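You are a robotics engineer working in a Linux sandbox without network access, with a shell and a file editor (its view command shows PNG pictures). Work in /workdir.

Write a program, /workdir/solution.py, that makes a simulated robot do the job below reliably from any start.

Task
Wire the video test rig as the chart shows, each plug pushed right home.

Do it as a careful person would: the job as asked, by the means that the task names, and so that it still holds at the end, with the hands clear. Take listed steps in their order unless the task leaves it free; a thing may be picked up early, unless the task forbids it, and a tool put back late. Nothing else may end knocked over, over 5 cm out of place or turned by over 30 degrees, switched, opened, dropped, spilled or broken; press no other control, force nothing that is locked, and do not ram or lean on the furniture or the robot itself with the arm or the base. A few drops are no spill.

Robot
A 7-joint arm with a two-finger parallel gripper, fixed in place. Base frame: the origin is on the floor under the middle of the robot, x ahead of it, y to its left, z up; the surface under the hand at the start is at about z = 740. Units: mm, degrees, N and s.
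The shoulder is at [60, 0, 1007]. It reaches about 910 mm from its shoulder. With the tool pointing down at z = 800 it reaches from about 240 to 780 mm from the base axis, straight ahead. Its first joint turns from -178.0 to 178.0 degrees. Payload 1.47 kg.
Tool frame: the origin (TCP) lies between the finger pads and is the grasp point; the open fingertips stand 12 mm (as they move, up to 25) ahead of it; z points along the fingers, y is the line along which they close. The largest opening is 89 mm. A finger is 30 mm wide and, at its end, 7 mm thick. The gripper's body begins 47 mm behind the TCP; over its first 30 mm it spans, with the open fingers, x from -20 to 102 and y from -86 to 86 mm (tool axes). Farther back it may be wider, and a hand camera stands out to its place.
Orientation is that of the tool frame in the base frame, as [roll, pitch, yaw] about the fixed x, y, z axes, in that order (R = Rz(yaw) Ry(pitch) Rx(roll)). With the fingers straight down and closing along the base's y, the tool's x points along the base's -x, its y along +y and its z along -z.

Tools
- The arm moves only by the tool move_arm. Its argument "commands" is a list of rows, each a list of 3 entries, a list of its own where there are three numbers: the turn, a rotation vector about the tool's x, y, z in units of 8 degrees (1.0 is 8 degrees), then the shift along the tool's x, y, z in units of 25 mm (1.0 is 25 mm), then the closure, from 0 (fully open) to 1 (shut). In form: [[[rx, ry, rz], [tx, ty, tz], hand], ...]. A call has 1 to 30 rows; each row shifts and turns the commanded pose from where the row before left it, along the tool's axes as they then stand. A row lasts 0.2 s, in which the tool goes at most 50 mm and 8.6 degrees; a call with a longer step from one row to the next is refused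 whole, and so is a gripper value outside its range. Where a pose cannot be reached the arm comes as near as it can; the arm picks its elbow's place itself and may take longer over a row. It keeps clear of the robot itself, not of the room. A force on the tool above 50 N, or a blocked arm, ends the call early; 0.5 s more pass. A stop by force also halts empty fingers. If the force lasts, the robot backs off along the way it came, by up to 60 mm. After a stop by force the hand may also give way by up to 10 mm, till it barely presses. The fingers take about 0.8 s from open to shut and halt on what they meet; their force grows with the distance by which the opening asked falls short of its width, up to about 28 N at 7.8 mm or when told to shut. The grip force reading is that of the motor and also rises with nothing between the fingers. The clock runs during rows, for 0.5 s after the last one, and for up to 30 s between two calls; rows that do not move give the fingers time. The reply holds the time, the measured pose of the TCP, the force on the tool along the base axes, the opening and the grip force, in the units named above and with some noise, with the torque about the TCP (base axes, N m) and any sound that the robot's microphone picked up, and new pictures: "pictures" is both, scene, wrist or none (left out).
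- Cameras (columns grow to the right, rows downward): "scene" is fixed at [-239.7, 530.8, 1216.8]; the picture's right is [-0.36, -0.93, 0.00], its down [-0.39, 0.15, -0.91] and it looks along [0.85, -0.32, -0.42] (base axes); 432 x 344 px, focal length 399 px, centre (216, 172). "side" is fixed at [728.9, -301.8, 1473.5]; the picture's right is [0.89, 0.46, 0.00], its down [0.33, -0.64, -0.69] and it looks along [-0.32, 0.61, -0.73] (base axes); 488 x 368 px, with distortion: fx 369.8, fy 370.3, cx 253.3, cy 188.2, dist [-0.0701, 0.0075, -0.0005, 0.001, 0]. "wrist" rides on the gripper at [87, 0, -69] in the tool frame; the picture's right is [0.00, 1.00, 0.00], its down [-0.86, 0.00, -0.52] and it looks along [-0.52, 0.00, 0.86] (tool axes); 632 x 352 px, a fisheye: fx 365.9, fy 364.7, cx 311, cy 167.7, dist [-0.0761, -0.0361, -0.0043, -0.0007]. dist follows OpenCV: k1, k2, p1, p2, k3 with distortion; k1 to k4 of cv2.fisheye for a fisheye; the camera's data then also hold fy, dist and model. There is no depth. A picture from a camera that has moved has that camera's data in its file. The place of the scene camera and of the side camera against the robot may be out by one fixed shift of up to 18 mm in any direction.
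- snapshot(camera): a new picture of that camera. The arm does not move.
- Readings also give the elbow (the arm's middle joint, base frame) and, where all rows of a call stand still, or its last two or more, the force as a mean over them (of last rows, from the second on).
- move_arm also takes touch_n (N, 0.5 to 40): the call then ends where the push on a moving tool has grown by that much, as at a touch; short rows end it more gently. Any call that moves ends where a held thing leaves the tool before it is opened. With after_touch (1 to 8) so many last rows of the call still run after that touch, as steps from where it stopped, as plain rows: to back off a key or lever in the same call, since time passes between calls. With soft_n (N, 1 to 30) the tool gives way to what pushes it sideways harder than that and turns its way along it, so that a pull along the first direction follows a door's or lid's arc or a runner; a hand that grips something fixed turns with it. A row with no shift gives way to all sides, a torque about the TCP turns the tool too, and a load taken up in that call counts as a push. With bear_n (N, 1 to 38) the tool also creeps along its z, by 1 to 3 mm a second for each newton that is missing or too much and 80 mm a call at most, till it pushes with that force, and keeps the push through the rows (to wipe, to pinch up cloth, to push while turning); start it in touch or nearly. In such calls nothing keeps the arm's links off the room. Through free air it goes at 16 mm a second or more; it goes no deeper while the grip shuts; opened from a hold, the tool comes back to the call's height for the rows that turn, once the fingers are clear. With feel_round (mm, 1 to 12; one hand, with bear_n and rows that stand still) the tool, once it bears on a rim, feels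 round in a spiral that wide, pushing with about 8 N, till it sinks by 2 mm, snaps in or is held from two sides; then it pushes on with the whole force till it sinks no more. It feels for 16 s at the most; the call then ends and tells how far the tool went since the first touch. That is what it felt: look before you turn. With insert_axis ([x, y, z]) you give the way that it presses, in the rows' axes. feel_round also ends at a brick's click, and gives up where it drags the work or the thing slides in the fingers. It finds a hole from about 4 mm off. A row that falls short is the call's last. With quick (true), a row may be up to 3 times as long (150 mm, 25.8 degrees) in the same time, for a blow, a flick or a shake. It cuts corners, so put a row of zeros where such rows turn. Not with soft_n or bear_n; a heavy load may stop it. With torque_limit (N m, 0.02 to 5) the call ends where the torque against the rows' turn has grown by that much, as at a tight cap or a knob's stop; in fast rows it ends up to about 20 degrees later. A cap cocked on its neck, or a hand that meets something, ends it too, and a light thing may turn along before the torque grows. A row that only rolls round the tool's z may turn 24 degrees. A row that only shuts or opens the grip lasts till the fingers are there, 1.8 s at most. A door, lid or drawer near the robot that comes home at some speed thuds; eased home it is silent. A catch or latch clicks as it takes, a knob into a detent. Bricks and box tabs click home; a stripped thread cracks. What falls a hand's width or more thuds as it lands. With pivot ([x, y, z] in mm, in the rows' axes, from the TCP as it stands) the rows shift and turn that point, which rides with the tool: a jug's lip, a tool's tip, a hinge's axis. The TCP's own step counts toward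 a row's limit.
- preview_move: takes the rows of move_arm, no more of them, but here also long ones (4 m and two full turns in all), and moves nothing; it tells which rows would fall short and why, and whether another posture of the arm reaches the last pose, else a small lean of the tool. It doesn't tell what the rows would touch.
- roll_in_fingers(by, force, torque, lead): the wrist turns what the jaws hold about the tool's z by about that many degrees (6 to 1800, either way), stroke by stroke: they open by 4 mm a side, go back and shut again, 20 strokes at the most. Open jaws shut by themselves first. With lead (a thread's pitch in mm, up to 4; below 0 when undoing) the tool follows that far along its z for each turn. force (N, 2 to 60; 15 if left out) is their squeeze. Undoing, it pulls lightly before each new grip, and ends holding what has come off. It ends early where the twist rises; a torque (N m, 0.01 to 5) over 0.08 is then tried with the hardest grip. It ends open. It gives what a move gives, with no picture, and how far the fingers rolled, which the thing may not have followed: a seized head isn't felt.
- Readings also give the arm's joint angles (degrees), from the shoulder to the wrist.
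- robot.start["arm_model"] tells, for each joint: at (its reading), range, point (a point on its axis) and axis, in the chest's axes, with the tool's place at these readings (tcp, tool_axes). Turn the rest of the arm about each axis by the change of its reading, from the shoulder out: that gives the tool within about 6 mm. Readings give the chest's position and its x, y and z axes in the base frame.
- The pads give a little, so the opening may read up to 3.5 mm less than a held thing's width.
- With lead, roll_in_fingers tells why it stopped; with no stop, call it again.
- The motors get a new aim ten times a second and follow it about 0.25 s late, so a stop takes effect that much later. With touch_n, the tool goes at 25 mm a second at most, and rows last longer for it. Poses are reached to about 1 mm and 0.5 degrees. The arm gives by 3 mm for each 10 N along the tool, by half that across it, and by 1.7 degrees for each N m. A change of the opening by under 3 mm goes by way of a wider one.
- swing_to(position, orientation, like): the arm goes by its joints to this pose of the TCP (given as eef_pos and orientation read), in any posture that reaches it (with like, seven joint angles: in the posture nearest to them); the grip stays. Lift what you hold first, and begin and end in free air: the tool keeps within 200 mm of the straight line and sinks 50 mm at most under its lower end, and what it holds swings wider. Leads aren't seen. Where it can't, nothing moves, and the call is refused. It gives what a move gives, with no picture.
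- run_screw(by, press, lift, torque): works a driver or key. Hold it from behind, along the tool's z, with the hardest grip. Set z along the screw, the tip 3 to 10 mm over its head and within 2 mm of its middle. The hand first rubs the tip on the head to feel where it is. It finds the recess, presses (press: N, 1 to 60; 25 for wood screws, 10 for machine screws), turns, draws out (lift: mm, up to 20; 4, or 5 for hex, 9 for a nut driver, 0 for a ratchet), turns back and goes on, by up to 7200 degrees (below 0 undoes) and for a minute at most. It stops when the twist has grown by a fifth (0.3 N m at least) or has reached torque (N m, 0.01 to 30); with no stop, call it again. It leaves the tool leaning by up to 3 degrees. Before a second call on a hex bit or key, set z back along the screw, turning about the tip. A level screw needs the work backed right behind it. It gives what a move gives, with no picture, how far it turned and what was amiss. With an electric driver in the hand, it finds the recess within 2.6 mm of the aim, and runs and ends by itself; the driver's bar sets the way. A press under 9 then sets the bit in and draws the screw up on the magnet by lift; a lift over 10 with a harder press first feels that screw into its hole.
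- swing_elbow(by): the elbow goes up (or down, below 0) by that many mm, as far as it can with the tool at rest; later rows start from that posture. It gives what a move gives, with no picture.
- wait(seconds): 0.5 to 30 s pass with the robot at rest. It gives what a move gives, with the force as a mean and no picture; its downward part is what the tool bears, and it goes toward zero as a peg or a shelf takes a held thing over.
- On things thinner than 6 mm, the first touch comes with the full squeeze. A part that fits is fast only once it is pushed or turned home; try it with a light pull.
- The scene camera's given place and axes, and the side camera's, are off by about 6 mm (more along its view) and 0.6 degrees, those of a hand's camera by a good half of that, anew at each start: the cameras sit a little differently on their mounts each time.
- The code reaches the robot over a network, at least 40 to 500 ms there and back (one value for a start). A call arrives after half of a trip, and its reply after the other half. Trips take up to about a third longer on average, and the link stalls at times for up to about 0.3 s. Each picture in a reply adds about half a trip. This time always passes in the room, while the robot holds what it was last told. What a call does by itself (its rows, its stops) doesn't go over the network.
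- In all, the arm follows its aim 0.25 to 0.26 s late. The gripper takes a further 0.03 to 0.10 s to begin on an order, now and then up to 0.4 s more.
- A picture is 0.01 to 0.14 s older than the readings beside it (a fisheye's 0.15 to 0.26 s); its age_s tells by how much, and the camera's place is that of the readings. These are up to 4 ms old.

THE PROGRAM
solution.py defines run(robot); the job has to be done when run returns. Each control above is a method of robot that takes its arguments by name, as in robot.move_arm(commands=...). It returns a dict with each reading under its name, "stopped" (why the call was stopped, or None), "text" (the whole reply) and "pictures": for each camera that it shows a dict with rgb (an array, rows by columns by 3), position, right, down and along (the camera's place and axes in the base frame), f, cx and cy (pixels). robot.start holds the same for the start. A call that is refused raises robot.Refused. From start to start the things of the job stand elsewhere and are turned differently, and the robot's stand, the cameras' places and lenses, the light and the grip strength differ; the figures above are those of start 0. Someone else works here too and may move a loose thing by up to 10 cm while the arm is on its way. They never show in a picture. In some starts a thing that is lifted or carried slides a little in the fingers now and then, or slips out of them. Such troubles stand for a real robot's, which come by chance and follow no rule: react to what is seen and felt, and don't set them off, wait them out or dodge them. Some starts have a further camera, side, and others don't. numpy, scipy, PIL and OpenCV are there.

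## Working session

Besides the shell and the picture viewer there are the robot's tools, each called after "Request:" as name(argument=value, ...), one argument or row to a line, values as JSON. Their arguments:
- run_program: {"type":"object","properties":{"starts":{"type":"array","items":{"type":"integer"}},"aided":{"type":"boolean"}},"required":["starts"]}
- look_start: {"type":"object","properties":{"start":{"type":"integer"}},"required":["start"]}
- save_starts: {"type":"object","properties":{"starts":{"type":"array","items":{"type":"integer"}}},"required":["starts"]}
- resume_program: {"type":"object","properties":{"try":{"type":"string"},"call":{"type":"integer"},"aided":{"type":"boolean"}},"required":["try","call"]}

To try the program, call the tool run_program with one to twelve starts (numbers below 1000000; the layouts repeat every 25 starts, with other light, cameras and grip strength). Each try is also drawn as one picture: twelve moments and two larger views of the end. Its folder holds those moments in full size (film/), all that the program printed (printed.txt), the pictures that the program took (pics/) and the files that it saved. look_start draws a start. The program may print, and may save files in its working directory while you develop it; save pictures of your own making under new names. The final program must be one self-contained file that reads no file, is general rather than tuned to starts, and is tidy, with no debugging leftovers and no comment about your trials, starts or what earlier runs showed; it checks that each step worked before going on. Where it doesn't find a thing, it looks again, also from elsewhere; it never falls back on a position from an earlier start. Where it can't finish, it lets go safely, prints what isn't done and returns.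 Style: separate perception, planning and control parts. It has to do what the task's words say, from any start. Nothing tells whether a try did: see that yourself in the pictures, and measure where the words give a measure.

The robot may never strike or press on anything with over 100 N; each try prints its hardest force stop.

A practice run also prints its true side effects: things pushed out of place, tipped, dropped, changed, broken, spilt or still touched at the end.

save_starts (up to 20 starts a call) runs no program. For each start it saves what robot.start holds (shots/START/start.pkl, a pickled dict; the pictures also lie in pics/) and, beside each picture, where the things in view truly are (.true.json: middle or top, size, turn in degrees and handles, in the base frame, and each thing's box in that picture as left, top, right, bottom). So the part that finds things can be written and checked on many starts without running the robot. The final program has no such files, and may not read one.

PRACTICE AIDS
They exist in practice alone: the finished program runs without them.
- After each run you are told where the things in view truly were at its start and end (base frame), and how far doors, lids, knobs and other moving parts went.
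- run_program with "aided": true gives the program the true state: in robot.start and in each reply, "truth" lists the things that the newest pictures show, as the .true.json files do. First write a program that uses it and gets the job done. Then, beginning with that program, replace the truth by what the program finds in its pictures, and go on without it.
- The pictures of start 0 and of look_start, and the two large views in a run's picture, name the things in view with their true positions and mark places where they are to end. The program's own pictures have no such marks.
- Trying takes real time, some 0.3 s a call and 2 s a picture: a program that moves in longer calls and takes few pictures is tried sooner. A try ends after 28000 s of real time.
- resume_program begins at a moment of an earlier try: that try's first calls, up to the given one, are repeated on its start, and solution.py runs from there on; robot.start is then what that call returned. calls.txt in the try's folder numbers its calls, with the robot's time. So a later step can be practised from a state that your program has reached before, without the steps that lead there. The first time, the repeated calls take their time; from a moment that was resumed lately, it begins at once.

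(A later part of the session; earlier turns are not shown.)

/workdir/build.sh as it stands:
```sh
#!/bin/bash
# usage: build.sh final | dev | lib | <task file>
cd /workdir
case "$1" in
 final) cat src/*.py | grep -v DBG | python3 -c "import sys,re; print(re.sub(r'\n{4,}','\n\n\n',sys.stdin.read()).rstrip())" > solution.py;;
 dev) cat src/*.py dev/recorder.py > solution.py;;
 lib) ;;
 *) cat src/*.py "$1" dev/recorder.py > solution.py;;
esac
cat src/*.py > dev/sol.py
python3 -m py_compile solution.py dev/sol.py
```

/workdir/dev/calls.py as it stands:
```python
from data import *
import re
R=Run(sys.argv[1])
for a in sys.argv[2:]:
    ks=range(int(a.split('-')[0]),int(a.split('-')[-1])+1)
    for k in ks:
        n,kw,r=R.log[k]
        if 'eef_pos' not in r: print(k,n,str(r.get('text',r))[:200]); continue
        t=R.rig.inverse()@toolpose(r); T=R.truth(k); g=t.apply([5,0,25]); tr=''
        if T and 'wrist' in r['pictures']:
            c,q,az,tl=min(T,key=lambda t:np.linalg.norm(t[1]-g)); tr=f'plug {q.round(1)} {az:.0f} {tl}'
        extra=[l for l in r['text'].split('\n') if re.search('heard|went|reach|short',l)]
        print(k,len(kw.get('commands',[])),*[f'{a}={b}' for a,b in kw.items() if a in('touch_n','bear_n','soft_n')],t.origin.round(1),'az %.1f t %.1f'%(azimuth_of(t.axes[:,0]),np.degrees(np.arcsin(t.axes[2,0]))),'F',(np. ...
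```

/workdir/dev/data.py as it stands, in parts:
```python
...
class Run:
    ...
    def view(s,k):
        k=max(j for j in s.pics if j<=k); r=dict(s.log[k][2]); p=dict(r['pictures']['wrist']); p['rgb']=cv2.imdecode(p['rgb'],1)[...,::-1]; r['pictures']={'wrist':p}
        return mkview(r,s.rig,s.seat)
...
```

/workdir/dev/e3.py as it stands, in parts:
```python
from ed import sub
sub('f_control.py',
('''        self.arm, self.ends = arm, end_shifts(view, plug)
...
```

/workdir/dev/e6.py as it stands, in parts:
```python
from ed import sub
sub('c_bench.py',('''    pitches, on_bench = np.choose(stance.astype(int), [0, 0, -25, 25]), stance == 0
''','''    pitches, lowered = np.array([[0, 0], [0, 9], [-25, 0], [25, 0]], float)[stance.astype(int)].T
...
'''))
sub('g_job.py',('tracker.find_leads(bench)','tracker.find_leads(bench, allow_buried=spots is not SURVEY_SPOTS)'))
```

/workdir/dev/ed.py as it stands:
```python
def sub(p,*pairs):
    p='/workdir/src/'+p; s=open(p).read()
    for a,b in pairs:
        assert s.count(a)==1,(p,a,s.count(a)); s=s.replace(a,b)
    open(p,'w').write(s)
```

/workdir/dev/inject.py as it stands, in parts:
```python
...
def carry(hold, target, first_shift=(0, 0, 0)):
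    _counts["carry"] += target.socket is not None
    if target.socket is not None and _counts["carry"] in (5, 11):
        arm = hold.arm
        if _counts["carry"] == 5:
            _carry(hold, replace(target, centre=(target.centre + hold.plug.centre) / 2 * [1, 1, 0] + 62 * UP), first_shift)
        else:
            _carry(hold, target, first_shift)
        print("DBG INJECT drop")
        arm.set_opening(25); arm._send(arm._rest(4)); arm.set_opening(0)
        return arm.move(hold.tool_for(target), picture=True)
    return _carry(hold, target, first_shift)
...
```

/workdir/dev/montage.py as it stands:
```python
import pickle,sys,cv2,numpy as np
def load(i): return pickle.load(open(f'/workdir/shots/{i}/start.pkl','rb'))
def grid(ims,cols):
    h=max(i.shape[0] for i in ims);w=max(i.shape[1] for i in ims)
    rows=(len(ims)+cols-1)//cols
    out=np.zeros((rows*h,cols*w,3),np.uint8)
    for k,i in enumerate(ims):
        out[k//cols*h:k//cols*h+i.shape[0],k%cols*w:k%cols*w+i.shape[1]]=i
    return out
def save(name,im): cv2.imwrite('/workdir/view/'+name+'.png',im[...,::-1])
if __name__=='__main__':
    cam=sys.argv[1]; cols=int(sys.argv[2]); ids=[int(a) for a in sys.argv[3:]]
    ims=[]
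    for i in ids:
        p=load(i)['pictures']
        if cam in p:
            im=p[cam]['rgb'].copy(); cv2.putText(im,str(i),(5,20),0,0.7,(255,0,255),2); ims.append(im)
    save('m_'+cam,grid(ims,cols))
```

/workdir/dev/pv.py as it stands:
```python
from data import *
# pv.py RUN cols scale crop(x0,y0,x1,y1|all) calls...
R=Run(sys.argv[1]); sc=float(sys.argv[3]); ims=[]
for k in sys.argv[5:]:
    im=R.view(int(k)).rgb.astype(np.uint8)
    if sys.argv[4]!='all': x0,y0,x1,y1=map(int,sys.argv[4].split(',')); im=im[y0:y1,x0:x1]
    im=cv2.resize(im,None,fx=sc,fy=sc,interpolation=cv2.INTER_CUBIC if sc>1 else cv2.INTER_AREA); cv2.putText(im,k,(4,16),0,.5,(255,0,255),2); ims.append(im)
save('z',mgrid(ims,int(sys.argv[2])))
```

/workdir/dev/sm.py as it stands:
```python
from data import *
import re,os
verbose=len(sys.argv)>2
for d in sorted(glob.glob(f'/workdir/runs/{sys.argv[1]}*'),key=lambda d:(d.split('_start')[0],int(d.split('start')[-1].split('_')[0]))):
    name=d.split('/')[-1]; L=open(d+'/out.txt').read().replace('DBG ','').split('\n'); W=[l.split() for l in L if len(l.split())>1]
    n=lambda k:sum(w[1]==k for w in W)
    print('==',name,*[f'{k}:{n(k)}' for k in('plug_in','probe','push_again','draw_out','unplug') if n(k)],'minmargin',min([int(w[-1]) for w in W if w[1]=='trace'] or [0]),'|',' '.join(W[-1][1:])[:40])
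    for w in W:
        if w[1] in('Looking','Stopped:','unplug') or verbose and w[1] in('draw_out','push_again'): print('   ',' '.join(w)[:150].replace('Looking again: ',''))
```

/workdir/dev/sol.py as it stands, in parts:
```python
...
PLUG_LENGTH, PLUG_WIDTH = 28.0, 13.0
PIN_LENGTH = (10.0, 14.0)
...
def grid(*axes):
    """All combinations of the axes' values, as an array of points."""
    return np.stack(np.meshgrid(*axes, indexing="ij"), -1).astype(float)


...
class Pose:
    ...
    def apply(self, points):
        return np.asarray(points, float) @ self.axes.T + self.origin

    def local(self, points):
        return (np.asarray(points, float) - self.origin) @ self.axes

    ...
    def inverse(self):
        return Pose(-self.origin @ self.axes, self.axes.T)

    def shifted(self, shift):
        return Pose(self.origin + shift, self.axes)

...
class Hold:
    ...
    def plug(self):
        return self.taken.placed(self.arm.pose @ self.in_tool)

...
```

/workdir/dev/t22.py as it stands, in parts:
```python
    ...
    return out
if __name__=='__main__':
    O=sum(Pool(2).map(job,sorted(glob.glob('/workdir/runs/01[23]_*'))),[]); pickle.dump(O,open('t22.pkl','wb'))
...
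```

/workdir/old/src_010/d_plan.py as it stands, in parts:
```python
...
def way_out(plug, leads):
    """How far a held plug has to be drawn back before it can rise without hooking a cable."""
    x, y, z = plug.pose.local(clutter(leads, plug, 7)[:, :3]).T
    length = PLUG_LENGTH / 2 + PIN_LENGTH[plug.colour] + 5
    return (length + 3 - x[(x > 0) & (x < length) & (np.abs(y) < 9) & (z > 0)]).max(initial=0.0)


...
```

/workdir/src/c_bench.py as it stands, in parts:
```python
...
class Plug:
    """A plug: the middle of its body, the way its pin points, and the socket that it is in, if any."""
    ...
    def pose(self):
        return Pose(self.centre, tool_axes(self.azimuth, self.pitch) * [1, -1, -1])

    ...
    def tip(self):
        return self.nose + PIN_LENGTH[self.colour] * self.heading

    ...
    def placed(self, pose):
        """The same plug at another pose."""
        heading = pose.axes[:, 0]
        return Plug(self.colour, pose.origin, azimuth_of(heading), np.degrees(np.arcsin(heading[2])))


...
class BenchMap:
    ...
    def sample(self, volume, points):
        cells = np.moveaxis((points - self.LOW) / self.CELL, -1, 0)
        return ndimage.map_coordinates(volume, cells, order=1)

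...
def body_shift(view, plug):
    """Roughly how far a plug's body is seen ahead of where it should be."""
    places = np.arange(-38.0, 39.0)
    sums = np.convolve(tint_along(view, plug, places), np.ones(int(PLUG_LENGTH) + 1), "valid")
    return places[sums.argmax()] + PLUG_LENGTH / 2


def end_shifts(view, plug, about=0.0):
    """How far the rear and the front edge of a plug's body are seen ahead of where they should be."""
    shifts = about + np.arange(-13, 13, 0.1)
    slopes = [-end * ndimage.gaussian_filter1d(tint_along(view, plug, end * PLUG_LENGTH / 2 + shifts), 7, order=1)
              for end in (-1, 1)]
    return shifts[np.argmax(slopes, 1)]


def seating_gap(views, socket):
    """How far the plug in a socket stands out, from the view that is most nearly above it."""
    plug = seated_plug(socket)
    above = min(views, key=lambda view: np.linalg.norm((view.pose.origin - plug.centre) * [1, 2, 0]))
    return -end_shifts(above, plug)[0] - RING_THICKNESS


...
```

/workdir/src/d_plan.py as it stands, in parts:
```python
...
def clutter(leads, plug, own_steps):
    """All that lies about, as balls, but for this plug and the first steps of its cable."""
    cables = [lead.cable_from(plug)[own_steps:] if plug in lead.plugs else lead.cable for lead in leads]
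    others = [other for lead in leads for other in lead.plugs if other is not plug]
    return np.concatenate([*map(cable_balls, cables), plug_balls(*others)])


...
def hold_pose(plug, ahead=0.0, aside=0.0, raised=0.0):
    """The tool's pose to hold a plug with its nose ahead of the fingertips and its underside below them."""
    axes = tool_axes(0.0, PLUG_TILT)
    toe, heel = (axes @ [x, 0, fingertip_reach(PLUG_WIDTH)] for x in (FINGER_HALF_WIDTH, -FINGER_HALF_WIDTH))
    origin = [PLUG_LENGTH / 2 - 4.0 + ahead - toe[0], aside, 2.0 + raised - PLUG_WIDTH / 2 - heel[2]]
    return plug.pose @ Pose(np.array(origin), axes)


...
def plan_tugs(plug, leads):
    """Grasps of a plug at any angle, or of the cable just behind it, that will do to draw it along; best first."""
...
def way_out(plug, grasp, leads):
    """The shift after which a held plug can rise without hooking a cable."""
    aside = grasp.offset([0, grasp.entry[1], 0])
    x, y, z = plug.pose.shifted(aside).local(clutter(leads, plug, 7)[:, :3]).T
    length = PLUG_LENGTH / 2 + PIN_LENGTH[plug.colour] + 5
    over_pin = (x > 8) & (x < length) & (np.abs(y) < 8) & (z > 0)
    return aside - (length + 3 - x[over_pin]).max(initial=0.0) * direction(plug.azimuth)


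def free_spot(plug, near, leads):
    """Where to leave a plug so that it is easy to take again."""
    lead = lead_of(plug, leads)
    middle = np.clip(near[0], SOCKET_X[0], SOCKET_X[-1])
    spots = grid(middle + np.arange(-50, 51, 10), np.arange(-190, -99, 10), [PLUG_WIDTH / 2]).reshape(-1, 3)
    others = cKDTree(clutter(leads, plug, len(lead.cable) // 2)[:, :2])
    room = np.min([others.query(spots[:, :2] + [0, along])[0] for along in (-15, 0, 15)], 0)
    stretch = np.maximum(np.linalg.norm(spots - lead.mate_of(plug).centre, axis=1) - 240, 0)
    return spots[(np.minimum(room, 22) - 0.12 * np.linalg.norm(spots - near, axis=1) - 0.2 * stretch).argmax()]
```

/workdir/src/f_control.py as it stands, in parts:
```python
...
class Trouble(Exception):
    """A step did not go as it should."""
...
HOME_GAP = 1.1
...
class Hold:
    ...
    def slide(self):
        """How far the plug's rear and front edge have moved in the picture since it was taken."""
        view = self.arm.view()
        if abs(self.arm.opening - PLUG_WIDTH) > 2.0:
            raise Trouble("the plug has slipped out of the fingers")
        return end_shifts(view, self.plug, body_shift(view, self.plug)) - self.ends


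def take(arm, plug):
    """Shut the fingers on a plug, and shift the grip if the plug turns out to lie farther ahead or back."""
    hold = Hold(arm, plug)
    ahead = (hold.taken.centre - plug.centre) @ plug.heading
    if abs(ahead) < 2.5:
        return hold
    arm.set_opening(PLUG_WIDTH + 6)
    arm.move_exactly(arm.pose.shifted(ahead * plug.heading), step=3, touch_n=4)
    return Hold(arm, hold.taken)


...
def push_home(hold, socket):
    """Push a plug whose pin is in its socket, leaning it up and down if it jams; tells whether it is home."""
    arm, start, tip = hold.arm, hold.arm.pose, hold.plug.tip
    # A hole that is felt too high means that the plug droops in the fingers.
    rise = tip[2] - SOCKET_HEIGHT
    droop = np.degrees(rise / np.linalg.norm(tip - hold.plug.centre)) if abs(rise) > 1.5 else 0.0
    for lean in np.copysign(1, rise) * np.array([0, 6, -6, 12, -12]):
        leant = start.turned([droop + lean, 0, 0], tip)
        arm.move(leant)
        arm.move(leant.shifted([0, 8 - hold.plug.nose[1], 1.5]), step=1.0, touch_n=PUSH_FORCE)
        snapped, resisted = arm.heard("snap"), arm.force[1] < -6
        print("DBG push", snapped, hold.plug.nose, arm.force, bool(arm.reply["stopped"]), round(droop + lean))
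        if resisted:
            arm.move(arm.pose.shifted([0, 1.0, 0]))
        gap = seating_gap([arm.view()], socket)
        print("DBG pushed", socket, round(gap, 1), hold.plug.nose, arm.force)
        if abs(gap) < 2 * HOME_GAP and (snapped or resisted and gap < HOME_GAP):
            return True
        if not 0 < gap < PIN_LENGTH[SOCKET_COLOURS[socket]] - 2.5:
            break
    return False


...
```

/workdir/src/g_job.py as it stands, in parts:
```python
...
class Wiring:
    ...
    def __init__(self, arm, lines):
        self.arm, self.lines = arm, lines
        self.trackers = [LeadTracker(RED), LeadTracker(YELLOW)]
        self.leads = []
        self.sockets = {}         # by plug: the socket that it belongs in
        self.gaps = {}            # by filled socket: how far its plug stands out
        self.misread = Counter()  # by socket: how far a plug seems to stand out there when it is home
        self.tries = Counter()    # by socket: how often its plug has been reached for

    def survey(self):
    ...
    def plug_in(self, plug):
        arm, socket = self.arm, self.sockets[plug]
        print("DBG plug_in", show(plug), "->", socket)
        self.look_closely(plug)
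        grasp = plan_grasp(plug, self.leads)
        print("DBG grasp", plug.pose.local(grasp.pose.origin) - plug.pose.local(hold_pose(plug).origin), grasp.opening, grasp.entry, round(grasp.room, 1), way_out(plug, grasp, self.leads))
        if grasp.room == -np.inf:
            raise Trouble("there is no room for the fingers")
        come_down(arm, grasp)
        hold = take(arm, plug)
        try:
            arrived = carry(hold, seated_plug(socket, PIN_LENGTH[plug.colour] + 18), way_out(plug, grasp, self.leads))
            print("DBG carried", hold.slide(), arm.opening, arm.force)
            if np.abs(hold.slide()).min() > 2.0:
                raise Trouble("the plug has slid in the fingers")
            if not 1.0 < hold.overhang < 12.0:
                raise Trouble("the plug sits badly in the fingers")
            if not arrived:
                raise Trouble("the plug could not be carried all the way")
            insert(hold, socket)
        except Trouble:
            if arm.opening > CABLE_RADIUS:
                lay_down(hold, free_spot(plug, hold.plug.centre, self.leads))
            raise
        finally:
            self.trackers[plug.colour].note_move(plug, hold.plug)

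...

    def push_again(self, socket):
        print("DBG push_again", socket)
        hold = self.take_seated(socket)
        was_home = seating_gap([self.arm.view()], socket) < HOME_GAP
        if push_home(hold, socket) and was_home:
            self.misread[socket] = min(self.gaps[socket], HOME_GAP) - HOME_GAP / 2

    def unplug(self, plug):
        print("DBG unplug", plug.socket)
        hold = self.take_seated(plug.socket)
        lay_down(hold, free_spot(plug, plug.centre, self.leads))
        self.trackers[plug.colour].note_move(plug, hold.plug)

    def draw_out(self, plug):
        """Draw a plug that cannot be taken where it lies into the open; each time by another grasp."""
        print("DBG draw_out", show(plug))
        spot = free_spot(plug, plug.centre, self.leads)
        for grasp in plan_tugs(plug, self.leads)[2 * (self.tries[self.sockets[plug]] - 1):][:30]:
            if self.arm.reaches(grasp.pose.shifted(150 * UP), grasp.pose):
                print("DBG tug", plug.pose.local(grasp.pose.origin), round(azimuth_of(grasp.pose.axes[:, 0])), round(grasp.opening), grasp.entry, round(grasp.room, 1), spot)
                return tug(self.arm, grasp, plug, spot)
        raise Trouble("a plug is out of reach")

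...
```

Request:
run_program(
  starts=[304,310,315,322],
  aided=true,
)

```text
start 304: the program ran to its end; ended at 1462 s after 604 calls; force stops 0; side effects: none; picture: runs/016_start304/film.png
truly, at the start (base frame, mm): yellow video lead middle [238.0, 378.0, 743.0]; yellow video plug middle [285.0, 477.0, 746.0], turned -36.0 degrees; yellow video plug middle [325.0, 450.0, 747.0], turned -42.0 degrees; red power lead middle [349.0, 391.0, 743.0]; red power plug middle [433.0, 460.0, 746.0], turned -65.0 degrees; red power plug middle [455.0, 418.0, 746.0], turned -64.0 degrees; red power lead middle [458.0, 238.0, 743.0]; red power plug middle [501.0, 339.0, 746.0], turned -36.0 degrees; red power plug middle [540.0, 311.0, 746.0], turned -36.0 degrees; yellow video lead middle [555.0, 169.0, 743.0]; yellow video plug middle [600.0, 271.0, 746.0], turned -37.0 degrees; yellow video plug middle [639.0, 243.0, 746.0], turned -36.0 degrees; red power lead middle [548.0, 112.0, 744.0]; red power plug middle [647.0, 158.0, 747.0], turned -75.0 degrees; red power plug middle [656.0, 111.0, 746.0], turned -80.0 degrees
truly, at the end (base frame, mm): yellow video lead middle [360.0, 442.0, 760.0]; yellow video plug middle [386.0, 563.0, 780.0], turned -45.0 degrees; yellow video plug middle [464.0, 485.0, 780.0], turned -45.0 degrees; red power lead middle [425.0, 387.0, 764.0]; red power plug middle [412.0, 533.0, 780.0], turned -45.0 degrees; red power plug middle [568.0, 378.0, 780.0], turned -45.0 degrees; red power lead middle [461.0, 348.0, 760.0]; red power plug middle [490.0, 456.0, 780.0], turned -46.0 degrees; red power plug middle [596.0, 349.0, 780.0], turned -45.0 degrees; yellow video lead middle [530.0, 284.0, 762.0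]; yellow video plug middle [520.0, 429.0, 780.0], turned -45.0 degrees; yellow video plug middle [676.0, 273.0, 780.0], turned -45.0 degrees; red power lead middle [589.0, 209.0, 760.0]; red power plug middle [625.0, 321.0, 780.0], turned -45.0 degrees; red power plug middle [703.0, 243.0, 780.0], turned -45.0 degrees
The rig is wired as the chart shows, with every plug home.

start 310: the program ran to its end; ended at 2345 s after 1097 calls; force stops 0; side effects: none; picture: runs/016_start310/film.png
truly, at the start (base frame, mm): yellow video lead middle [214.0, 374.0, 743.0]; yellow video plug middle [298.0, 447.0, 746.0], turned -62.0 degrees; yellow video plug middle [321.0, 404.0, 746.0], turned -62.0 degrees; red power lead middle [275.0, 243.0, 743.0]; red power plug middle [361.0, 309.0, 746.0], turned -65.0 degrees; red power plug middle [381.0, 265.0, 746.0], turned -65.0 degrees; red power lead middle [457.0, 115.0, 746.0]; red power plug middle [450.0, 230.0, 747.0], turned -8.0 degrees; red power plug middle [501.0, 210.0, 747.0], turned -7.0 degrees; yellow video lead middle [451.0, 128.0, 743.0]; yellow video plug middle [547.0, 183.0, 746.0], turned -72.0 degrees; yellow video plug middle [561.0, 137.0, 746.0], turned -74.0 degrees; red power lead middle [571.0, -121.0, 743.0]; red power plug middle [602.0, -16.0, 746.0], turned -30.0 degrees; red power plug middle [644.0, -40.0, 746.0], turned -30.0 degrees
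truly, at the end (base frame, mm): yellow video lead middle [401.0, 358.0, 774.0]; yellow video plug middle [386.0, 422.0, 780.0], turned -45.0 degrees; yellow video plug middle [464.0, 344.0, 780.0], turned 88.0 degrees; red power lead middle [423.0, 246.0, 762.0]; red power plug middle [411.0, 390.0, 779.0], turned -44.0 degrees; red power plug middle [568.0, 236.0, 780.0], turned -45.0 degrees; red power lead middle [471.0, 190.0, 759.0]; red power plug middle [490.0, 314.0, 780.0], turned -45.0 degrees; red power plug middle [596.0, 208.0, 780.0], turned -45.0 degrees; yellow video lead middle [530.0, 141.0, 762.0]; yellow video plug middle [520.0, 287.0, 780.0], turned -44.0 degrees; yellow video plug middle [676.0, 132.0, 780.0], turned -45.0 degrees; red power lead middle [590.0, 68.0, 760.0]; red power plug middle [625.0, 180.0, 780.0], turned -45.0 degrees; red power plug middle [703.0, 102.0, 780.0], turned -45.0 degrees
Not done: CAMERA DC IN.

start 315: the program ran to its end; ended at 1614 s after 729 calls; force stops 0; side effects: none; picture: runs/016_start315/film.png
truly, at the start (base frame, mm): yellow video lead middle [214.0, 381.0, 743.0]; yellow video plug middle [262.0, 489.0, 746.0], turned -29.0 degrees; yellow video plug middle [286.0, 453.0, 747.0], turned -31.0 degrees; red power lead middle [311.0, 360.0, 743.0]; red power plug middle [404.0, 416.0, 746.0], turned -71.0 degrees; red power plug middle [420.0, 371.0, 746.0], turned -72.0 degrees; red power lead middle [433.0, 298.0, 743.0]; red power plug middle [525.0, 358.0, 746.0], turned -70.0 degrees; red power plug middle [541.0, 313.0, 746.0], turned -70.0 degrees; yellow video lead middle [517.0, 121.0, 743.0]; yellow video plug middle [545.0, 229.0, 746.0], turned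 -27.0 degrees; yellow video plug middle [588.0, 208.0, 746.0], turned -27.0 degrees; red power lead middle [575.0, 44.0, 743.0]; red power plug middle [605.0, 149.0, 746.0], turned -29.0 degrees; red power plug middle [647.0, 125.0, 746.0], turned -29.0 degrees
truly, at the end (base frame, mm): yellow video lead middle [359.0, 443.0, 759.0]; yellow video plug middle [386.0, 563.0, 780.0], turned -45.0 degrees; yellow video plug middle [464.0, 485.0, 780.0], turned -44.0 degrees; red power lead middle [424.0, 390.0, 758.0]; red power plug middle [413.0, 533.0, 779.0], turned -45.0 degrees; red power plug middle [568.0, 377.0, 780.0], turned -45.0 degrees; red power lead middle [473.0, 332.0, 760.0]; red power plug middle [491.0, 455.0, 780.0], turned -45.0 degrees; red power plug middle [597.0, 349.0, 780.0], turned -45.0 degrees; yellow video lead middle [530.0, 283.0, 763.0]; yellow video plug middle [520.0, 428.0, 780.0], turned -45.0 degrees; yellow video plug middle [676.0, 273.0, 780.0], turned -45.0 degrees; red power lead middle [591.0, 208.0, 761.0]; red power plug middle [625.0, 321.0, 780.0], turned -44.0 degrees; red power plug middle [703.0, 243.0, 780.0], turned -45.0 degrees
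The rig is wired as the chart shows, with every plug home.

start 322: the program ran to its end; ended at 1197 s after 561 calls; force stops 0; side effects: none; picture: runs/016_start322/film.png
truly, at the start (base frame, mm): yellow video lead middle [361.0, 346.0, 743.0]; yellow video plug middle [430.0, 433.0, 746.0], turned -51.0 degrees; yellow video plug middle [460.0, 396.0, 746.0], turned -51.0 degrees; red power lead middle [410.0, 224.0, 743.0]; red power plug middle [473.0, 313.0, 746.0], turned -48.0 degrees; red power plug middle [505.0, 278.0, 746.0], turned -48.0 degrees; red power lead middle [570.0, 157.0, 743.0]; red power plug middle [593.0, 264.0, 746.0], turned -25.0 degrees; red power plug middle [637.0, 243.0, 746.0], turned -25.0 degrees; yellow video lead middle [583.0, 23.0, 743.0]; yellow video plug middle [593.0, 134.0, 747.0], turned -17.0 degrees; yellow video plug middle [639.0, 119.0, 746.0], turned -18.0 degrees; red power lead middle [670.0, 60.0, 743.0]; red power plug middle [698.0, 170.0, 746.0], turned -43.0 degrees; red power plug middle [733.0, 137.0, 746.0], turned -43.0 degrees
truly, at the end (base frame, mm): yellow video lead middle [455.0, 344.0, 760.0]; yellow video plug middle [492.0, 457.0, 780.0], turned -45.0 degrees; yellow video plug middle [570.0, 379.0, 780.0], turned -46.0 degrees; red power lead middle [530.0, 284.0, 762.0]; red power plug middle [519.0, 427.0, 780.0], turned -45.0 degrees; red power plug middle [674.0, 272.0, 780.0], turned -45.0 degrees; red power lead middle [581.0, 222.0, 759.0]; red power plug middle [597.0, 349.0, 780.0], turned -45.0 degrees; red power plug middle [703.0, 243.0, 780.0], turned -45.0 degrees; yellow video lead middle [635.0, 177.0, 764.0]; yellow video plug middle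 [626.0, 322.0, 780.0], turned -45.0 degrees; yellow video plug middle [782.0, 167.0, 780.0], turned -45.0 degrees; red power lead middle [713.0, 91.0, 761.0]; red power plug middle [731.0, 215.0, 780.0], turned -45.0 degrees; red power plug middle [809.0, 137.0, 780.0], turned -45.0 degrees
The rig is wired as the chart shows, with every plug home.
```

```bash
cd /workdir/dev && ../build.sh dev; python3 sm.py 016 v | cut -c1-110 | awk '{k=$0; sub(/ *\[[0-9]+\]/,"",k); if(k!=p && k!=pp) print; pp=p; p=k}'; grep -n INJECT ../runs/016*/out.txt | sed 's/.*start//; s/\/out.txt:[0-9]*://; s/DBG INJECT//' | tr '\n' ';'
```

```text
== 016_start304 plug_in:14 probe:11 draw_out:4 unplug:1 minmargin 28 | The rig is wired as the chart shows, wi
    [92] unplug 4
    [126] the fingers stopped 6 mm short of their place.
    [227] the plug has slipped out of the fingers.
    [271] draw_out R [113.1 -37.2 6.5] az 115.3 p 0.0
    [470] draw_out R [ 77.8 -81.3 9.4] az 135.7 p -12.2
    [492] draw_out R [444. -33.7 7.4] az 71.2 p -3.6
    [516] draw_out R [ 467.5 -102.2 6.5] az 45.8 p 0.0
== 016_start310 plug_in:15 probe:12 push_again:24 unplug:1 minmargin 33 | Not done: CAMERA DC IN.
    [85] unplug 4
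    [119] the fingers stopped 6 mm short of their place.
    [224] the plug has slipped out of the fingers.
    [273] there is no room for the fingers.
    [534] push_again 1
== 016_start315 plug_in:16 probe:11 push_again:1 draw_out:7 unplug:1 minmargin 58 | The rig is wired as the ch
    [86] unplug 4
    [122] the fingers stopped 7 mm short of their place.
    [220] the plug has slipped out of the fingers.
    [287] the plug sits badly in the fingers.
    [503] draw_out R [ 85. -84.3 13.3] az 154.6 p -29.0
    [523] draw_out R [ 97.4 -125.9 10.7] az 165.9 p -17.4
    [549] draw_out R [ 72.7 -111.2 12.2] az 130.9 p -24.2
    [559] the fingers shut on nothing.
    [571] draw_out R [ 72.7 -111.1 11.8] az 130.6 p -22.4
    [591] draw_out R [ 72.3 -110.8 11.9] az 131.0 p -22.7
    [622] the fingers shut to 0.1 mm, which is not a plug's width.
    [632] push_again 1
    [656] draw_out R [113. -50.4 9.3] az 102.4 p -11.4
    [664] the fingers shut on nothing.
    [677] draw_out R [119.3 -60.1 7.4] az 112.4 p -3.5
== 016_start322 plug_in:15 probe:11 draw_out:2 unplug:1 minmargin 54 | The rig is wired as the chart shows, wi
    [85] unplug 4
    [120] the fingers stopped 4 mm short of their place.
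    [218] the plug has slipped out of the fingers.
    [406] draw_out R [419.3 -45.3 6.5] az 70.5 p 0.0
    [465] there is no room for the fingers.
    [475] draw_out Y [404.8 -48.3 6.5] az 35.3 p 0.0
304[122]  moved;304[223]  drop;304[300]  along;304[453]  drop;310[114]  moved;310[220]  drop;310[273]  along;310[431]  drop;315[117]  moved;315[216]  drop;315[271]  along;315[420]  drop;322[115]  moved;322[214]  drop;322[267]  along;322[444]  drop;
```

```bash
cd /workdir/dev && grep -v "trace" ../runs/016_start310/out.txt | sed 's/DBG //' | cut -c1-130 | awk '{$1=$1};1' | awk -F'[][]' '$2>=425 && $2<=575'; python3 calls.py 016_start310 535-549 | cut -c1-200
```

```text
[427] down [ 0.19 -0.07 -0.38] False [-0.57 0. 1. ]
[429] hold 13.1 [-0.1 0.2] [ 0.08 -0.08 0.08]
[431] INJECT drop
[435] Looking again: the plug has slipped out of the fingers.
[447] gaps 0:0.2 2:0.1 3:0.1 4:0.4 5:0.0 6:-0.1 7:-0.4 8:-0.1
[448] plug_in R [444.9 -34.7 6.5] az 71.5 p 0.0 -> 9
[451] close R [444.9 -35.3 6.7] az 72.8 p 1.1 0.95
[451] grasp [0. 0. 0.] 24 [0. 0. 0.] 2.6 [0. 0. 0.]
[456] down [0.3 0.41 0.22] False [-0.5 -0.49 0.7 ]
[458] hold 13.4 [-0.4 -0.3] [0.09 0.08 0.11]
[460] carried [0.7 0.1] 12.8 [ 0.03 -0.08 -0.22]
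[464] probe 0 0 [ 0.08 -5.68 -0.55] [-1.54 -7.23 1.68] 0.7
[466] push True [449.99 -0.58 39.87] [ -5.45 -18.88 3.9 ] False 0
[468] pushed 9 -0.4 [449.91 -0.65 39.87] [-0.15 -0.35 -0.27]
[478] gaps 0:0.0 2:-0.1 3:0.0 4:0.4 5:-0.1 6:0.0 7:-0.1 8:0.2 9:0.0
[479] plug_in R [ 62.7 -106.6 6.5] az 137.8 p 0.0 -> 1
[482] close R [ 63.1 -107. 6.9] az 138.5 p -0.4 0.94
[482] grasp [0. 1.5 0. ] 21 [ 8. 24. 0.] -0.9 [-15.9 -17.98 0. ]
[486] down [-0.04 0.19 0.62] False [-0.42 0.71 0.7 ]
[488] hold 13.5 [0.2 0.3] [ 0.09 -0.06 0.07]
[490] carried [-0. -0.2] 13.5 [ 0.35 -0.11 0.01]
[494] probe 0 0 [ 0.11 -5.88 -0.4 ] [ 0.03 -6.87 3.26] 0.2
[496] push False [40.04 -2.25 37.96] [ 0.28 -18.81 5. ] False 0
[498] pushed 1 1.4 [40.08 -2.35 38.01] [ 0.13 -0.88 -0.17]
[500] push False [39.84 -2.65 38.65] [ 0.63 -20.58 6. ] False -6
[502] pushed 1 3.5 [39.85 -3.07 38.65] [ 1.99 -1.93 -0.82]
[504] push False [39.93 -2.79 38.36] [ 1.34 -16.05 4.9 ] False 6
[506] pushed 1 1.3 [39.93 -2.65 38.36] [ 0.76 -4.02 1.86]
[508] push False [39.89 -4.06 40.34] [ 1.06 -1.49 -0.3 ] True -12
[509] pushed 1 7.8 [39.89 -4.06 40.34] [ 0.3 -0.74 -0.04]
[512] probe 0 2 [-0.22 -6.22 -0.55] [-0.35 -5.34 -1.17] -0.7
[514] push False [39.85 -1.27 38.37] [ 1.27 -18.1 5.3 ] False 0
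[516] pushed 1 1.3 [39.84 -1.33 38.42] [ 0.89 -4.94 1.43]
[518] push False [39.65 -2.68 39.17] [ 0.35 -15.34 4.3 ] False -6
[520] pushed 1 4.0 [39.68 -2.65 39.12] [ 1.12 -6.19 3.08]
[522] push False [39.71 -1.99 37.7 ] [ 0.7 -15.98 5.1 ] False 6
[524] pushed 1 0.9 [39.77 -1.92 37.7 ] [ 1.27 -7.99 4.09]
[534] gaps 0:0.1 1:3.2 2:0.0 3:0.0 4:0.3 5:0.1 6:0.0 7:-0.3 8:0.0 9:0.0
[534] push_again 1
[541] down [-0.28 0.48 0.02] False [-0.57 0.14 0.8 ]
[543] hold 13.2 [ 1.4 -2.3] [-1.15 -0.37 0.31]
[545] push False [39.89 -1.17 38.91] [ 0.49 -18.6 5.7 ] False 0
[547] pushed 1 -0.1 [39.82 -1.18 38.91] [-0.42 -4.67 2.42]
[557] gaps 0:0.0 1:2.7 2:0.0 3:-0.1 4:0.4 5:-0.1 6:-0.1 7:-0.3 8:0.0 9:-0.2
[557] push_again 1
[562] down [ 0.28 -0.3 -0.28] False [-0.07 0.07 0.1 ]
[564] hold 13.5 [ 0.4 -3. ] [-0.2 0.14 0.13]
[566] push False [39.9 -1.58 38.93] [ 0.56 -19.09 5.4 ] False 0
[568] pushed 1 0.5 [39.84 -1.58 38.83] [-0.6 -2.98 1.64]
535 6 [ 38.9 -30.1 183.6] az 89.7 t 25.0 F [0.6 0.4 0. ] o 89.0   
536 1 [ 38.9 -30.2 183.8] az 89.7 t 25.0 F [-0.3 -0.1 -0.4] o 24.4   
537 5 [ 40.1 -33.2 111. ] az 89.7 t 25.0 F [-0.2 -0.1 -0.3] o 24.4   
538 9 touch_n=5 [ 40.3 -33.7  75.9] az 89.7 t 25.0 F [0.3 0.1 0.5] o 24.4   
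539 1 touch_n=5 [ 39.9 -32.1  76.1] az 90.2 t 25.0 F [ 0.5  0.2 -0.3] o 24.4   
540 6 touch_n=4 [ 39.7 -31.6  61.5] az 90.2 t 25.0 F [0.  0.3 0.4] o 24.4   
541 1 touch_n=4 [ 39.7 -32.   61.8] az 90.2 t 25.0 F [-0.6  0.1  0.8] o 24.4   
542 1 [ 39.8 -32.6  62. ] az 90.2 t 25.0 F [-0.5 -0.   0.5] o 13.2   
543 6 [ 39.8 -32.6  62. ] az 90.2 t 25.0 F [-1.2 -0.4  0.3] o 13.2 plug [ 39.9 -16.7  37.8] 89 96  
544 1 [ 39.8 -32.6  62. ] az 90.2 t 25.0 F [-0.9 -0.4  0.3] o 13.2   
545 10 touch_n=24.0 [ 39.9 -31.6  61.5] az 90.1 t 23.9 F [  0.5 -18.6   5.7] o 12.7   
546 1 [ 39.7 -31.4  61.6] az 90.1 t 23.7 F [-0.5 -4.6  2.7] o 12.7   
547 6 [ 39.8 -31.5  61.6] az 90.1 t 23.7 F [-0.4 -4.7  2.4] o 12.7 plug [ 39.9 -16.7  36.8] 90 97  
548 1 [ 40.5 -31.5  61.4] az 90.0 t 23.7 F [0.5 0.2 0.4] o 24.7   
549 7 [ 38.8 -42.4 171. ] az 90.1 t 23.7 F [ 0.1 -0.5 -0.5] o 25.0   
```

```bash
cd /workdir/dev && python3 calls.py 016_start310 488 490 494 498 502 506 524 | cut -c1-150; python3 pv.py 016_start310 3 1.3 160,20,470,320 482 490 494 498 528 543
```

```text
488 6 [  72.9 -117.3   30.8] az 138.8 t 25.1 F [ 0.1 -0.1  0.1] o 13.5 plug [  61.8 -107.9    6.8] 139 90  
490 18 [ 41.1 -56.2  63.9] az 90.1 t 25.2 F [ 0.4 -0.1  0. ] o 13.5 plug [ 40.6 -41.4  39.8] 90 90  
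494 6 [ 40.1 -34.1  64. ] az 90.2 t 24.9 F [ 0.  -6.9  3.3] o 12.7 plug [ 39.9 -19.5  39.8] 90 90  
498 6 [ 40.  -30.2  62.9] az 90.1 t 23.9 F [ 0.1 -0.9 -0.2] o 12.7 plug [ 39.9 -16.7  38.8] 90 93  
502 6 [ 39.7 -28.   66.4] az 90.0 t 17.7 F [ 2.  -1.9 -0.8] o 12.7 plug [ 39.9 -16.7  40.8] 90 87  
506 6 [ 39.9 -33.   60.1] az 89.9 t 30.1 F [ 0.8 -4.   1.9] o 12.7 plug [ 39.9 -16.7  36.8] 90 97  
524 6 [ 39.6 -32.1  59.7] az 89.8 t 29.6 F [ 1.3 -8.   4.1] o 12.6 plug [ 39.9 -16.7  36.8] 90 98  
```

View /workdir/view/z.png

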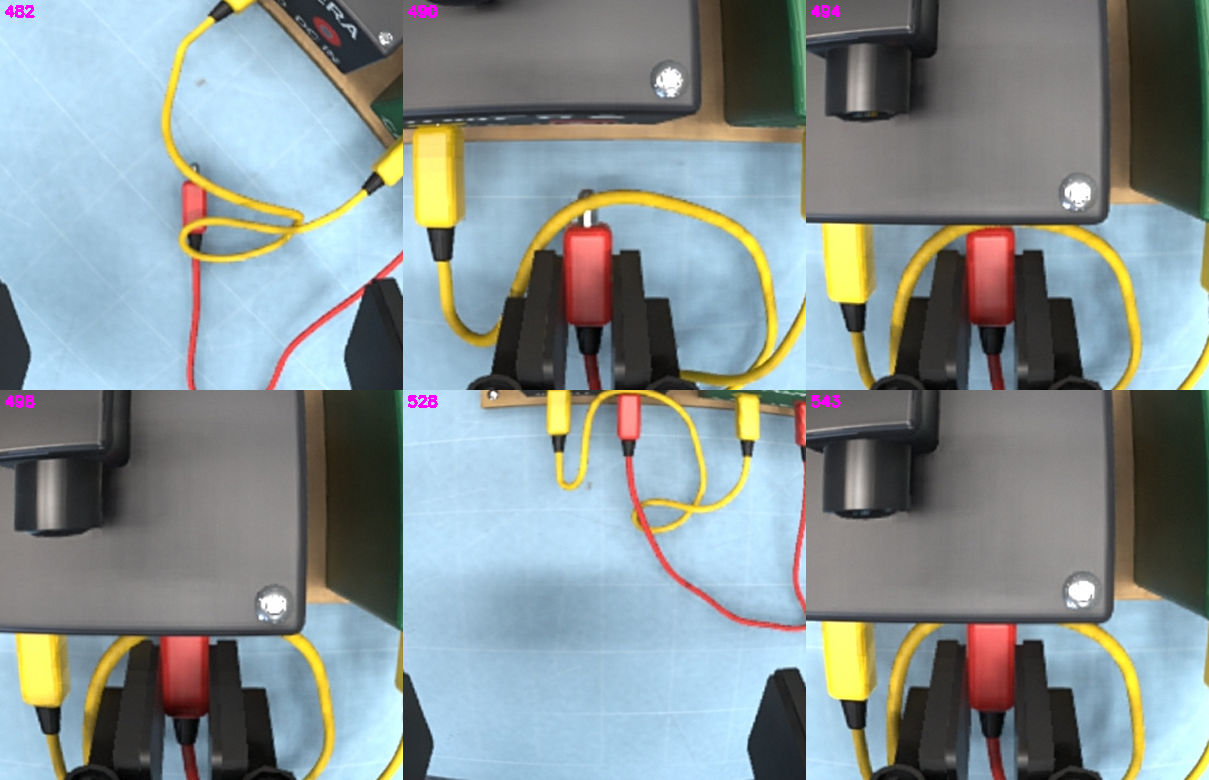

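```bash
cd /workdir/dev && grep -v "trace" ../runs/016_start315/out.txt | sed 's/DBG //' | cut -c1-130 | awk '{$1=$1};1' | awk -F'[][]' '$2>=500 && $2<=700' | grep -v "down\|push "; python3 - <<'EOF'
from data import *
R=Run('016_start315'); 
ims=[]
for s in R.surveys:
    if not 495<s[0]<680: continue
    k=s[0]-1; v=R.view(k); im=v.rgb.astype(np.uint8)[0:240,110:410].copy(); cv2.putText(im,str(k),(4,16),0,.5,(255,0,255),2); ims.append(im)
save('z',mgrid(ims,4))
EOF
```

```text
[503] gaps 0:-0.1 1:-0.3 2:-0.3 4:0.1 5:-0.3 6:-0.4 7:0.0 8:0.2 9:-0.1
[503] draw_out R [ 85. -84.3 13.3] az 154.6 p -29.0
[504] tug [-16.68 0.62 20.75] 165 27 [0. 8. 0.] 1.7 [ 134.98 -100. 6.5 ]
[510] pinch 13.3 [ 0.2 -0.56 0.04] [ 0.06 -0.11 0.18]
[522] gaps 0:0.0 1:-0.2 2:-0.1 4:0.2 5:-0.2 6:-0.2 7:0.4 8:0.5 9:0.3
[523] draw_out R [ 97.4 -125.9 10.7] az 165.9 p -17.4
[524] tug [-55.67 5.91 11.5 ] 150 17 [0. 0. 0.] 3.3 [ 97.43 -100. 6.5 ]
[535] pinch 2.9 [-0.3 0.25 0.3 ] [ 0.09 -0.01 0.06]
[549] gaps 0:0.0 1:-0.2 2:-0.1 4:0.1 5:0.0 6:-0.1 7:0.0 8:0.3 9:0.1
[549] draw_out R [ 72.7 -111.2 12.2] az 130.9 p -24.2
[550] tug [-40.95 -0.24 17.51] -45 14 [0. 0. 0.] 6.9 [ 92.66 -100. 6.5 ]
[559] pinch 0.1 [-0.06 0.52 -0.02] [-0.04 0.01 -0.13]
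[559] Looking again: the fingers shut on nothing.
[571] gaps 0:0.2 1:0.0 2:0.1 4:0.3 5:0.0 6:0.0 7:0.3 8:0.4 9:-0.1
[571] draw_out R [ 72.7 -111.1 11.8] az 130.6 p -22.4
[572] tug [-48.76 -2.83 13. ] -45 13 [0. 0. 0.] 3.9 [ 92.67 -100. 6.5 ]
[579] pinch 0.1 [-0.02 0.39 0.64] [ 0.22 -0.02 0.03]
[579] Looking again: the fingers shut on nothing.
[591] gaps 0:-0.4 1:-0.5 2:-0.3 4:-0.3 5:-0.4 6:-0.5 7:-0.1 8:0.2 9:-0.2
[591] draw_out R [ 72.3 -110.8 11.9] az 131.0 p -22.7
[592] tug [-43.39 -2.36 16.75] -45 13 [0. 0. 0.] 3.7 [ 92.3 -100. 6.5]
[600] pinch 0.0 [ 0.32 -0.21 -0.29] [-0.19 -0.04 0.01]
[600] Looking again: the fingers shut on nothing.
[612] gaps 0:-0.3 1:-0.5 2:-0.6 4:0.0 5:-0.4 6:-0.5 7:-0.2 8:-0.1 9:-0.3
[613] plug_in R [ 72.4 -110.7 12.1] az 131.2 p -23.8 -> 3
[616] close R [ 74. -109.6 8.3] az 133.4 p -7.5 0.96
[616] grasp [-0. 0. 1.5] 24 [0. 0. 0.] -2.5 [ 10.74 -11.37 0. ]
[622] Looking again: the fingers shut to 0.1 mm, which is not a plug's width.
[632] gaps 0:-0.1 1:1.4 2:-0.2 4:0.0 5:-0.3 6:-0.3 7:0.1 8:0.2 9:0.0
[632] push_again 1
[642] hold 13.2 [ 0.6 -4.5] [ 0.32 -0.15 0.03]
[646] pushed 1 -0.6 [39.98 0.21 40.38] [-0.43 -2.86 -1.14]
[656] gaps 0:-0.2 1:-0.2 2:-0.5 4:0.2 5:-0.2 6:-0.1 7:0.1 8:0.3 9:0.1
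[656] draw_out R [113. -50.4 9.3] az 102.4 p -11.4
[657] tug [-59.6 0.11 21.08] 105 14 [24. 24. 0.] 4.2 [ 153.04 -100. 6.5 ]
[664] pinch 0.0 [-0.22 -0.01 0.26] [-0.08 0.04 0.17]
[664] Looking again: the fingers shut on nothing.
[676] gaps 0:-0.1 1:-0.1 2:0.0 4:0.2 5:-0.3 6:-0.3 7:0.1 8:0.3 9:0.2
[677] draw_out R [119.3 -60.1 7.4] az 112.4 p -3.5
[678] tug [-80.99 3.81 24.1 ] 75 49 [0. 0. 0.] 2.7 [ 109.35 -100. 6.5 ]
[686] pinch 3.4 [-0.24 0.27 0.51] [-0.51 0.44 -0.07]
[698] gaps 0:0.4 1:0.4 2:0.4 4:0.1 5:-0.3 6:-0.4 7:0.2 8:0.3 9:0.0
[699] plug_in R [ 109.8 -140.8 13.1] az 134.7 p -10.7 -> 3
```

View /workdir/view/z.png

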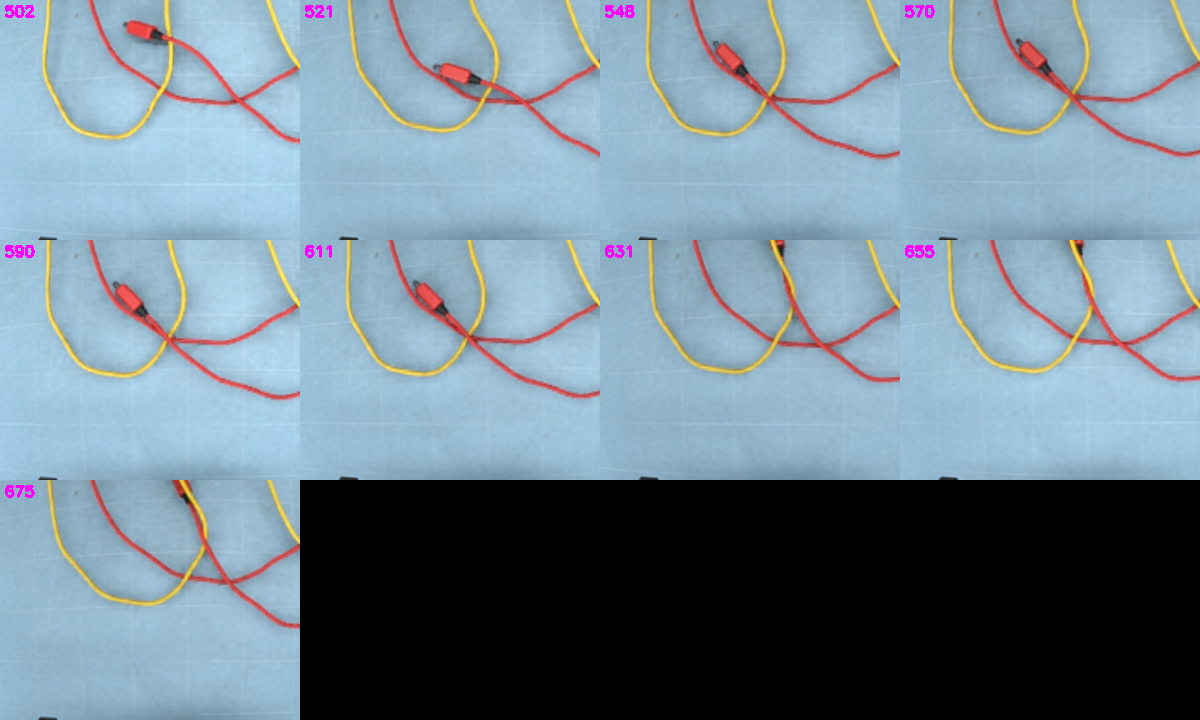

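```bash
cd /workdir/dev && cat > e7.py <<'EOF'
from ed import sub
sub('c_bench.py',('''def seating_gap(views, socket):
''','''def pin_cover(view, plug):
    """How surely a cable lies across a plug's pin (0 to 1): no bare strip runs from its root to its tip."""
    along = PLUG_LENGTH / 2 + np.arange(3.0, PIN_LENGTH[plug.colour] - 1, 0.5)
    paint = view.sample(view.paint, plug.pose.apply(grid(along, np.arange(-3, 3.1, 0.25), [2.0]))[:, :, 0])
    return float(paint.max(-1).max(0).min())


def seating_gap(views, socket):
'''))
sub('d_plan.py',('''    x, y, z = plug.pose.shifted(aside).local(clutter(leads, plug, 7)[:, :3]).T
''','''    x, y, z = plug.pose.shifted(aside / 2).local(clutter(leads, plug, 7)[:, :3]).T
'''),('''(np.abs(y) < 8) & (z > 0)''','''(np.abs(y) < 8 + abs(grasp.entry[1]) / 2) & (z > 0)'''))
EOF
python3 - <<'EOF'
s=open('/workdir/dev/e7.py').read()
exec(s[:s.index("sub('d_plan.py'")])
EOF
../build.sh lib; cat > t23.py <<'EOF'
from data import *
import re
from multiprocessing import Pool
def job(d):
    R=Run(d.split('/')[-1]); out=[]
    for l in open(d+'/out.txt'):
        m=re.match(r'\[(\d+)\] DBG plug_in (.)',l)
        if m: c='RY'.index(m[2])
        m=re.match(r'\[(\d+)\] DBG (carried) ',l)
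        if not m: continue
        k=int(m[1]); v=R.view(k)
        p0=Plug(c,np.zeros(3),0.0); p=p0.placed(v.tool@(hold_pose(p0).inverse()@p0.pose))
        p=replace(p,centre=p.centre+min(end_shifts(v,p,body_shift(v,p)),key=abs)*p.heading)
        out.append((d.split('/')[-1],k,c,round(pin_cover(v,p),2)))
    return out
if __name__=='__main__':
    O=sum(Pool(2).map(job,sorted(glob.glob('/workdir/runs/01[2-9]_*'))),[])
    print(len(O),np.histogram([o[3] for o in O],np.linspace(0,1,11))[0]); print([o for o in O if o[3]>.4])
EOF
python3 t23.py
```

```text
318 [317   0   0   0   0   0   0   0   0   1]
[('016_start310', 490, 0, 1.0)]
```

```bash
cd /workdir/dev && cat > e8.py <<'EOF'
from ed import sub
sub('d_plan.py',('''    x, y, z = plug.pose.shifted(aside).local(clutter(leads, plug, 7)[:, :3]).T
''','''    x, y, z = plug.pose.local(clutter(leads, plug, 7)[:, :3]).T
'''),('''    over_pin = (x > 8) & (x < length) & (np.abs(y) < 8) & (z > 0)
''','''    on_pin = (np.abs(y) < 8) & (z < 12)
    over_pin = (x > 8) & (x < length) & (z > 0) & (on_pin | (np.abs(y - grasp.entry[1]) < 8))
'''),
('''def free_spot(plug, near, leads):
    """Where to leave a plug so that it is easy to take again."""
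''','''def free_spot(plug, near, leads, ample=22.0):
    """Where to leave a plug so that it is easy to take again; ample is how much room is enough."""
'''),
('np.arange(-50, 51, 10)','np.arange(-70, 71, 10)'),
('np.minimum(room, 22)','np.minimum(room, ample)'))
sub('f_control.py',('(snapped or resisted and gap < HOME_GAP)','(snapped or resisted and lean == 0 and gap < HOME_GAP)'),
('''

def take(arm, plug):
''','''
    def check_ready(self):
        """Make sure that the plug is held fit to go into a socket."""
        if np.abs(self.slide()).min() > 2.0:
            raise Trouble("the plug has slid in the fingers")
        if not 1.0 < self.overhang < 12.0:
            raise Trouble("the plug sits badly in the fingers")
        if pin_cover(self.arm.view(), self.plug) > 0.6:
            raise Trouble("a cable lies across the plug's pin")


def take(arm, plug):
'''))
sub('g_job.py',('''            if np.abs(hold.slide()).min() > 2.0:
                raise Trouble("the plug has slid in the fingers")
            if not 1.0 < hold.overhang < 12.0:
                raise Trouble("the plug sits badly in the fingers")
''','''            hold.check_ready()
'''),
('''        self.tries = Counter()    # by socket: how often its plug has been reached for
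''','''        self.tries = Counter()    # by socket: how often its plug has been reached for on the bench
        self.pushes = Counter()   # by socket: how often its plug has been found standing out
'''),
('''    def push_again(self, socket):
        print("DBG push_again", socket)
''','''    def push_again(self, socket):
        """Push a plug that stands out; if that keeps failing, something is in its way, so take it out."""
        print("DBG push_again", socket)
        self.pushes[socket] += 1
        if self.pushes[socket] % 3 == 0:
            return self.unplug(next(plug for plug in self.sockets if plug.socket == socket))
'''),
('''        spot = free_spot(plug, plug.centre, self.leads)
        for grasp in plan_tugs(plug, self.leads)[2 * (self.tries[self.sockets[plug]] - 1):][:30]:
''','''        failures = self.tries[self.sockets[plug]] - 1
        spot = free_spot(plug, plug.centre, self.leads, 22 + 6 * failures)
        for grasp in plan_tugs(plug, self.leads)[2 * failures:][:30]:
'''))
EOF
python3 e8.py; ../build.sh lib; grep -v "trace" ../runs/016_start304/out.txt | sed 's/DBG //' | cut -c1-130 | awk '{$1=$1};1' | awk -F'[][]' '$2>=450 && $2<=470 || $2>=300 && $2<=325';  grep -v "trace" ../runs/016_start315/out.txt | sed 's/DBG //' | cut -c1-130 | awk '{$1=$1};1' | awk -F'[][]' '$2>=270 && $2<=290'; grep -A6 "INJECT along" ../runs/016_start322/out.txt | cut -c1-120
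```

```text
[300] close R [239.4 -88.8 6.6] az 102.7 p 1.2 0.96
[300] INJECT along
[300] grasp [0. 0. 0.] 24 [8. 8. 0.] 3.3 [-7.81 -1.75 0. ]
[305] down [ 0.26 -0.26 0.45] False [-0. -0.42 -0.5 ]
[307] hold 13.3 [-15.2 -14.6] [ 0.05 0.05 -0.12]
[312] hold 13.0 [0.1 0.3] [-0.19 -0.05 0.62]
[314] carried [-0.1 -0. ] 13.0 [-0.09 0.09 -0.08]
[318] probe 0 0 [-0.01 -6.41 0.05] [ 0.76 -4.96 0.32] -0.1
[320] push True [150.02 -0.5 39.55] [ 3.22 -16.69 4.5 ] False 0
[322] pushed 3 0.0 [149.98 -0.57 39.45] [ 2.29 1.59 -2.96]
[451] hold 13.3 [0.2 0.7] [0.17 0.06 0.02]
[453] INJECT drop
[457] Looking again: the plug has slipped out of the fingers.
[469] gaps 0:-0.1 2:-0.4 3:0.2 4:0.2 5:-0.2 6:-0.3 7:0.3 8:0.2
[470] draw_out R [ 77.8 -81.3 9.4] az 135.7 p -12.2
[271] close Y [ 196.9 -111.3 7. ] az 30.6 p 1.1 0.96
[271] INJECT along
[271] grasp [0. 0. 0.] 24 [40. 0. 0.] 5.8 [0. 0. 0.]
[275] down [-0.3 0.12 -0.7 ] False [0.43 1.27 0.2 ]
[277] hold 12.8 [-22.6 -21.6] [-0.03 0.08 -0.17]
[282] hold 13.4 [-4.2 -3.6] [-0.06 0.03 0.97]
[284] carried [ 0.2 -0. ] 13.4 [ 0.06 0.22 -0.07]
[287] Looking again: the plug sits badly in the fingers.
[267] DBG INJECT along
[267] DBG grasp [0. 0. 0.] 24 [0. 0. 0.] 22.0 [0. 0. 0.]
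[274] DBG down [-0.48 -0.85  0.26] False [ 0.   0.  -0.1]
[276] DBG hold 13.0 [-15.2 -14.7] [0.12 0.09 0.22]
[280] DBG hold 13.1 [-0.5 -0.5] [-0.06  0.04  0.49]
[282] DBG carried [-0.3 -0. ] 13.1 [-0.06  0.19  0.11]
[286] DBG probe 0 0 [ 0.14 -5.73  0.15] [-1.6  -7.23  1.86] -0.2
```

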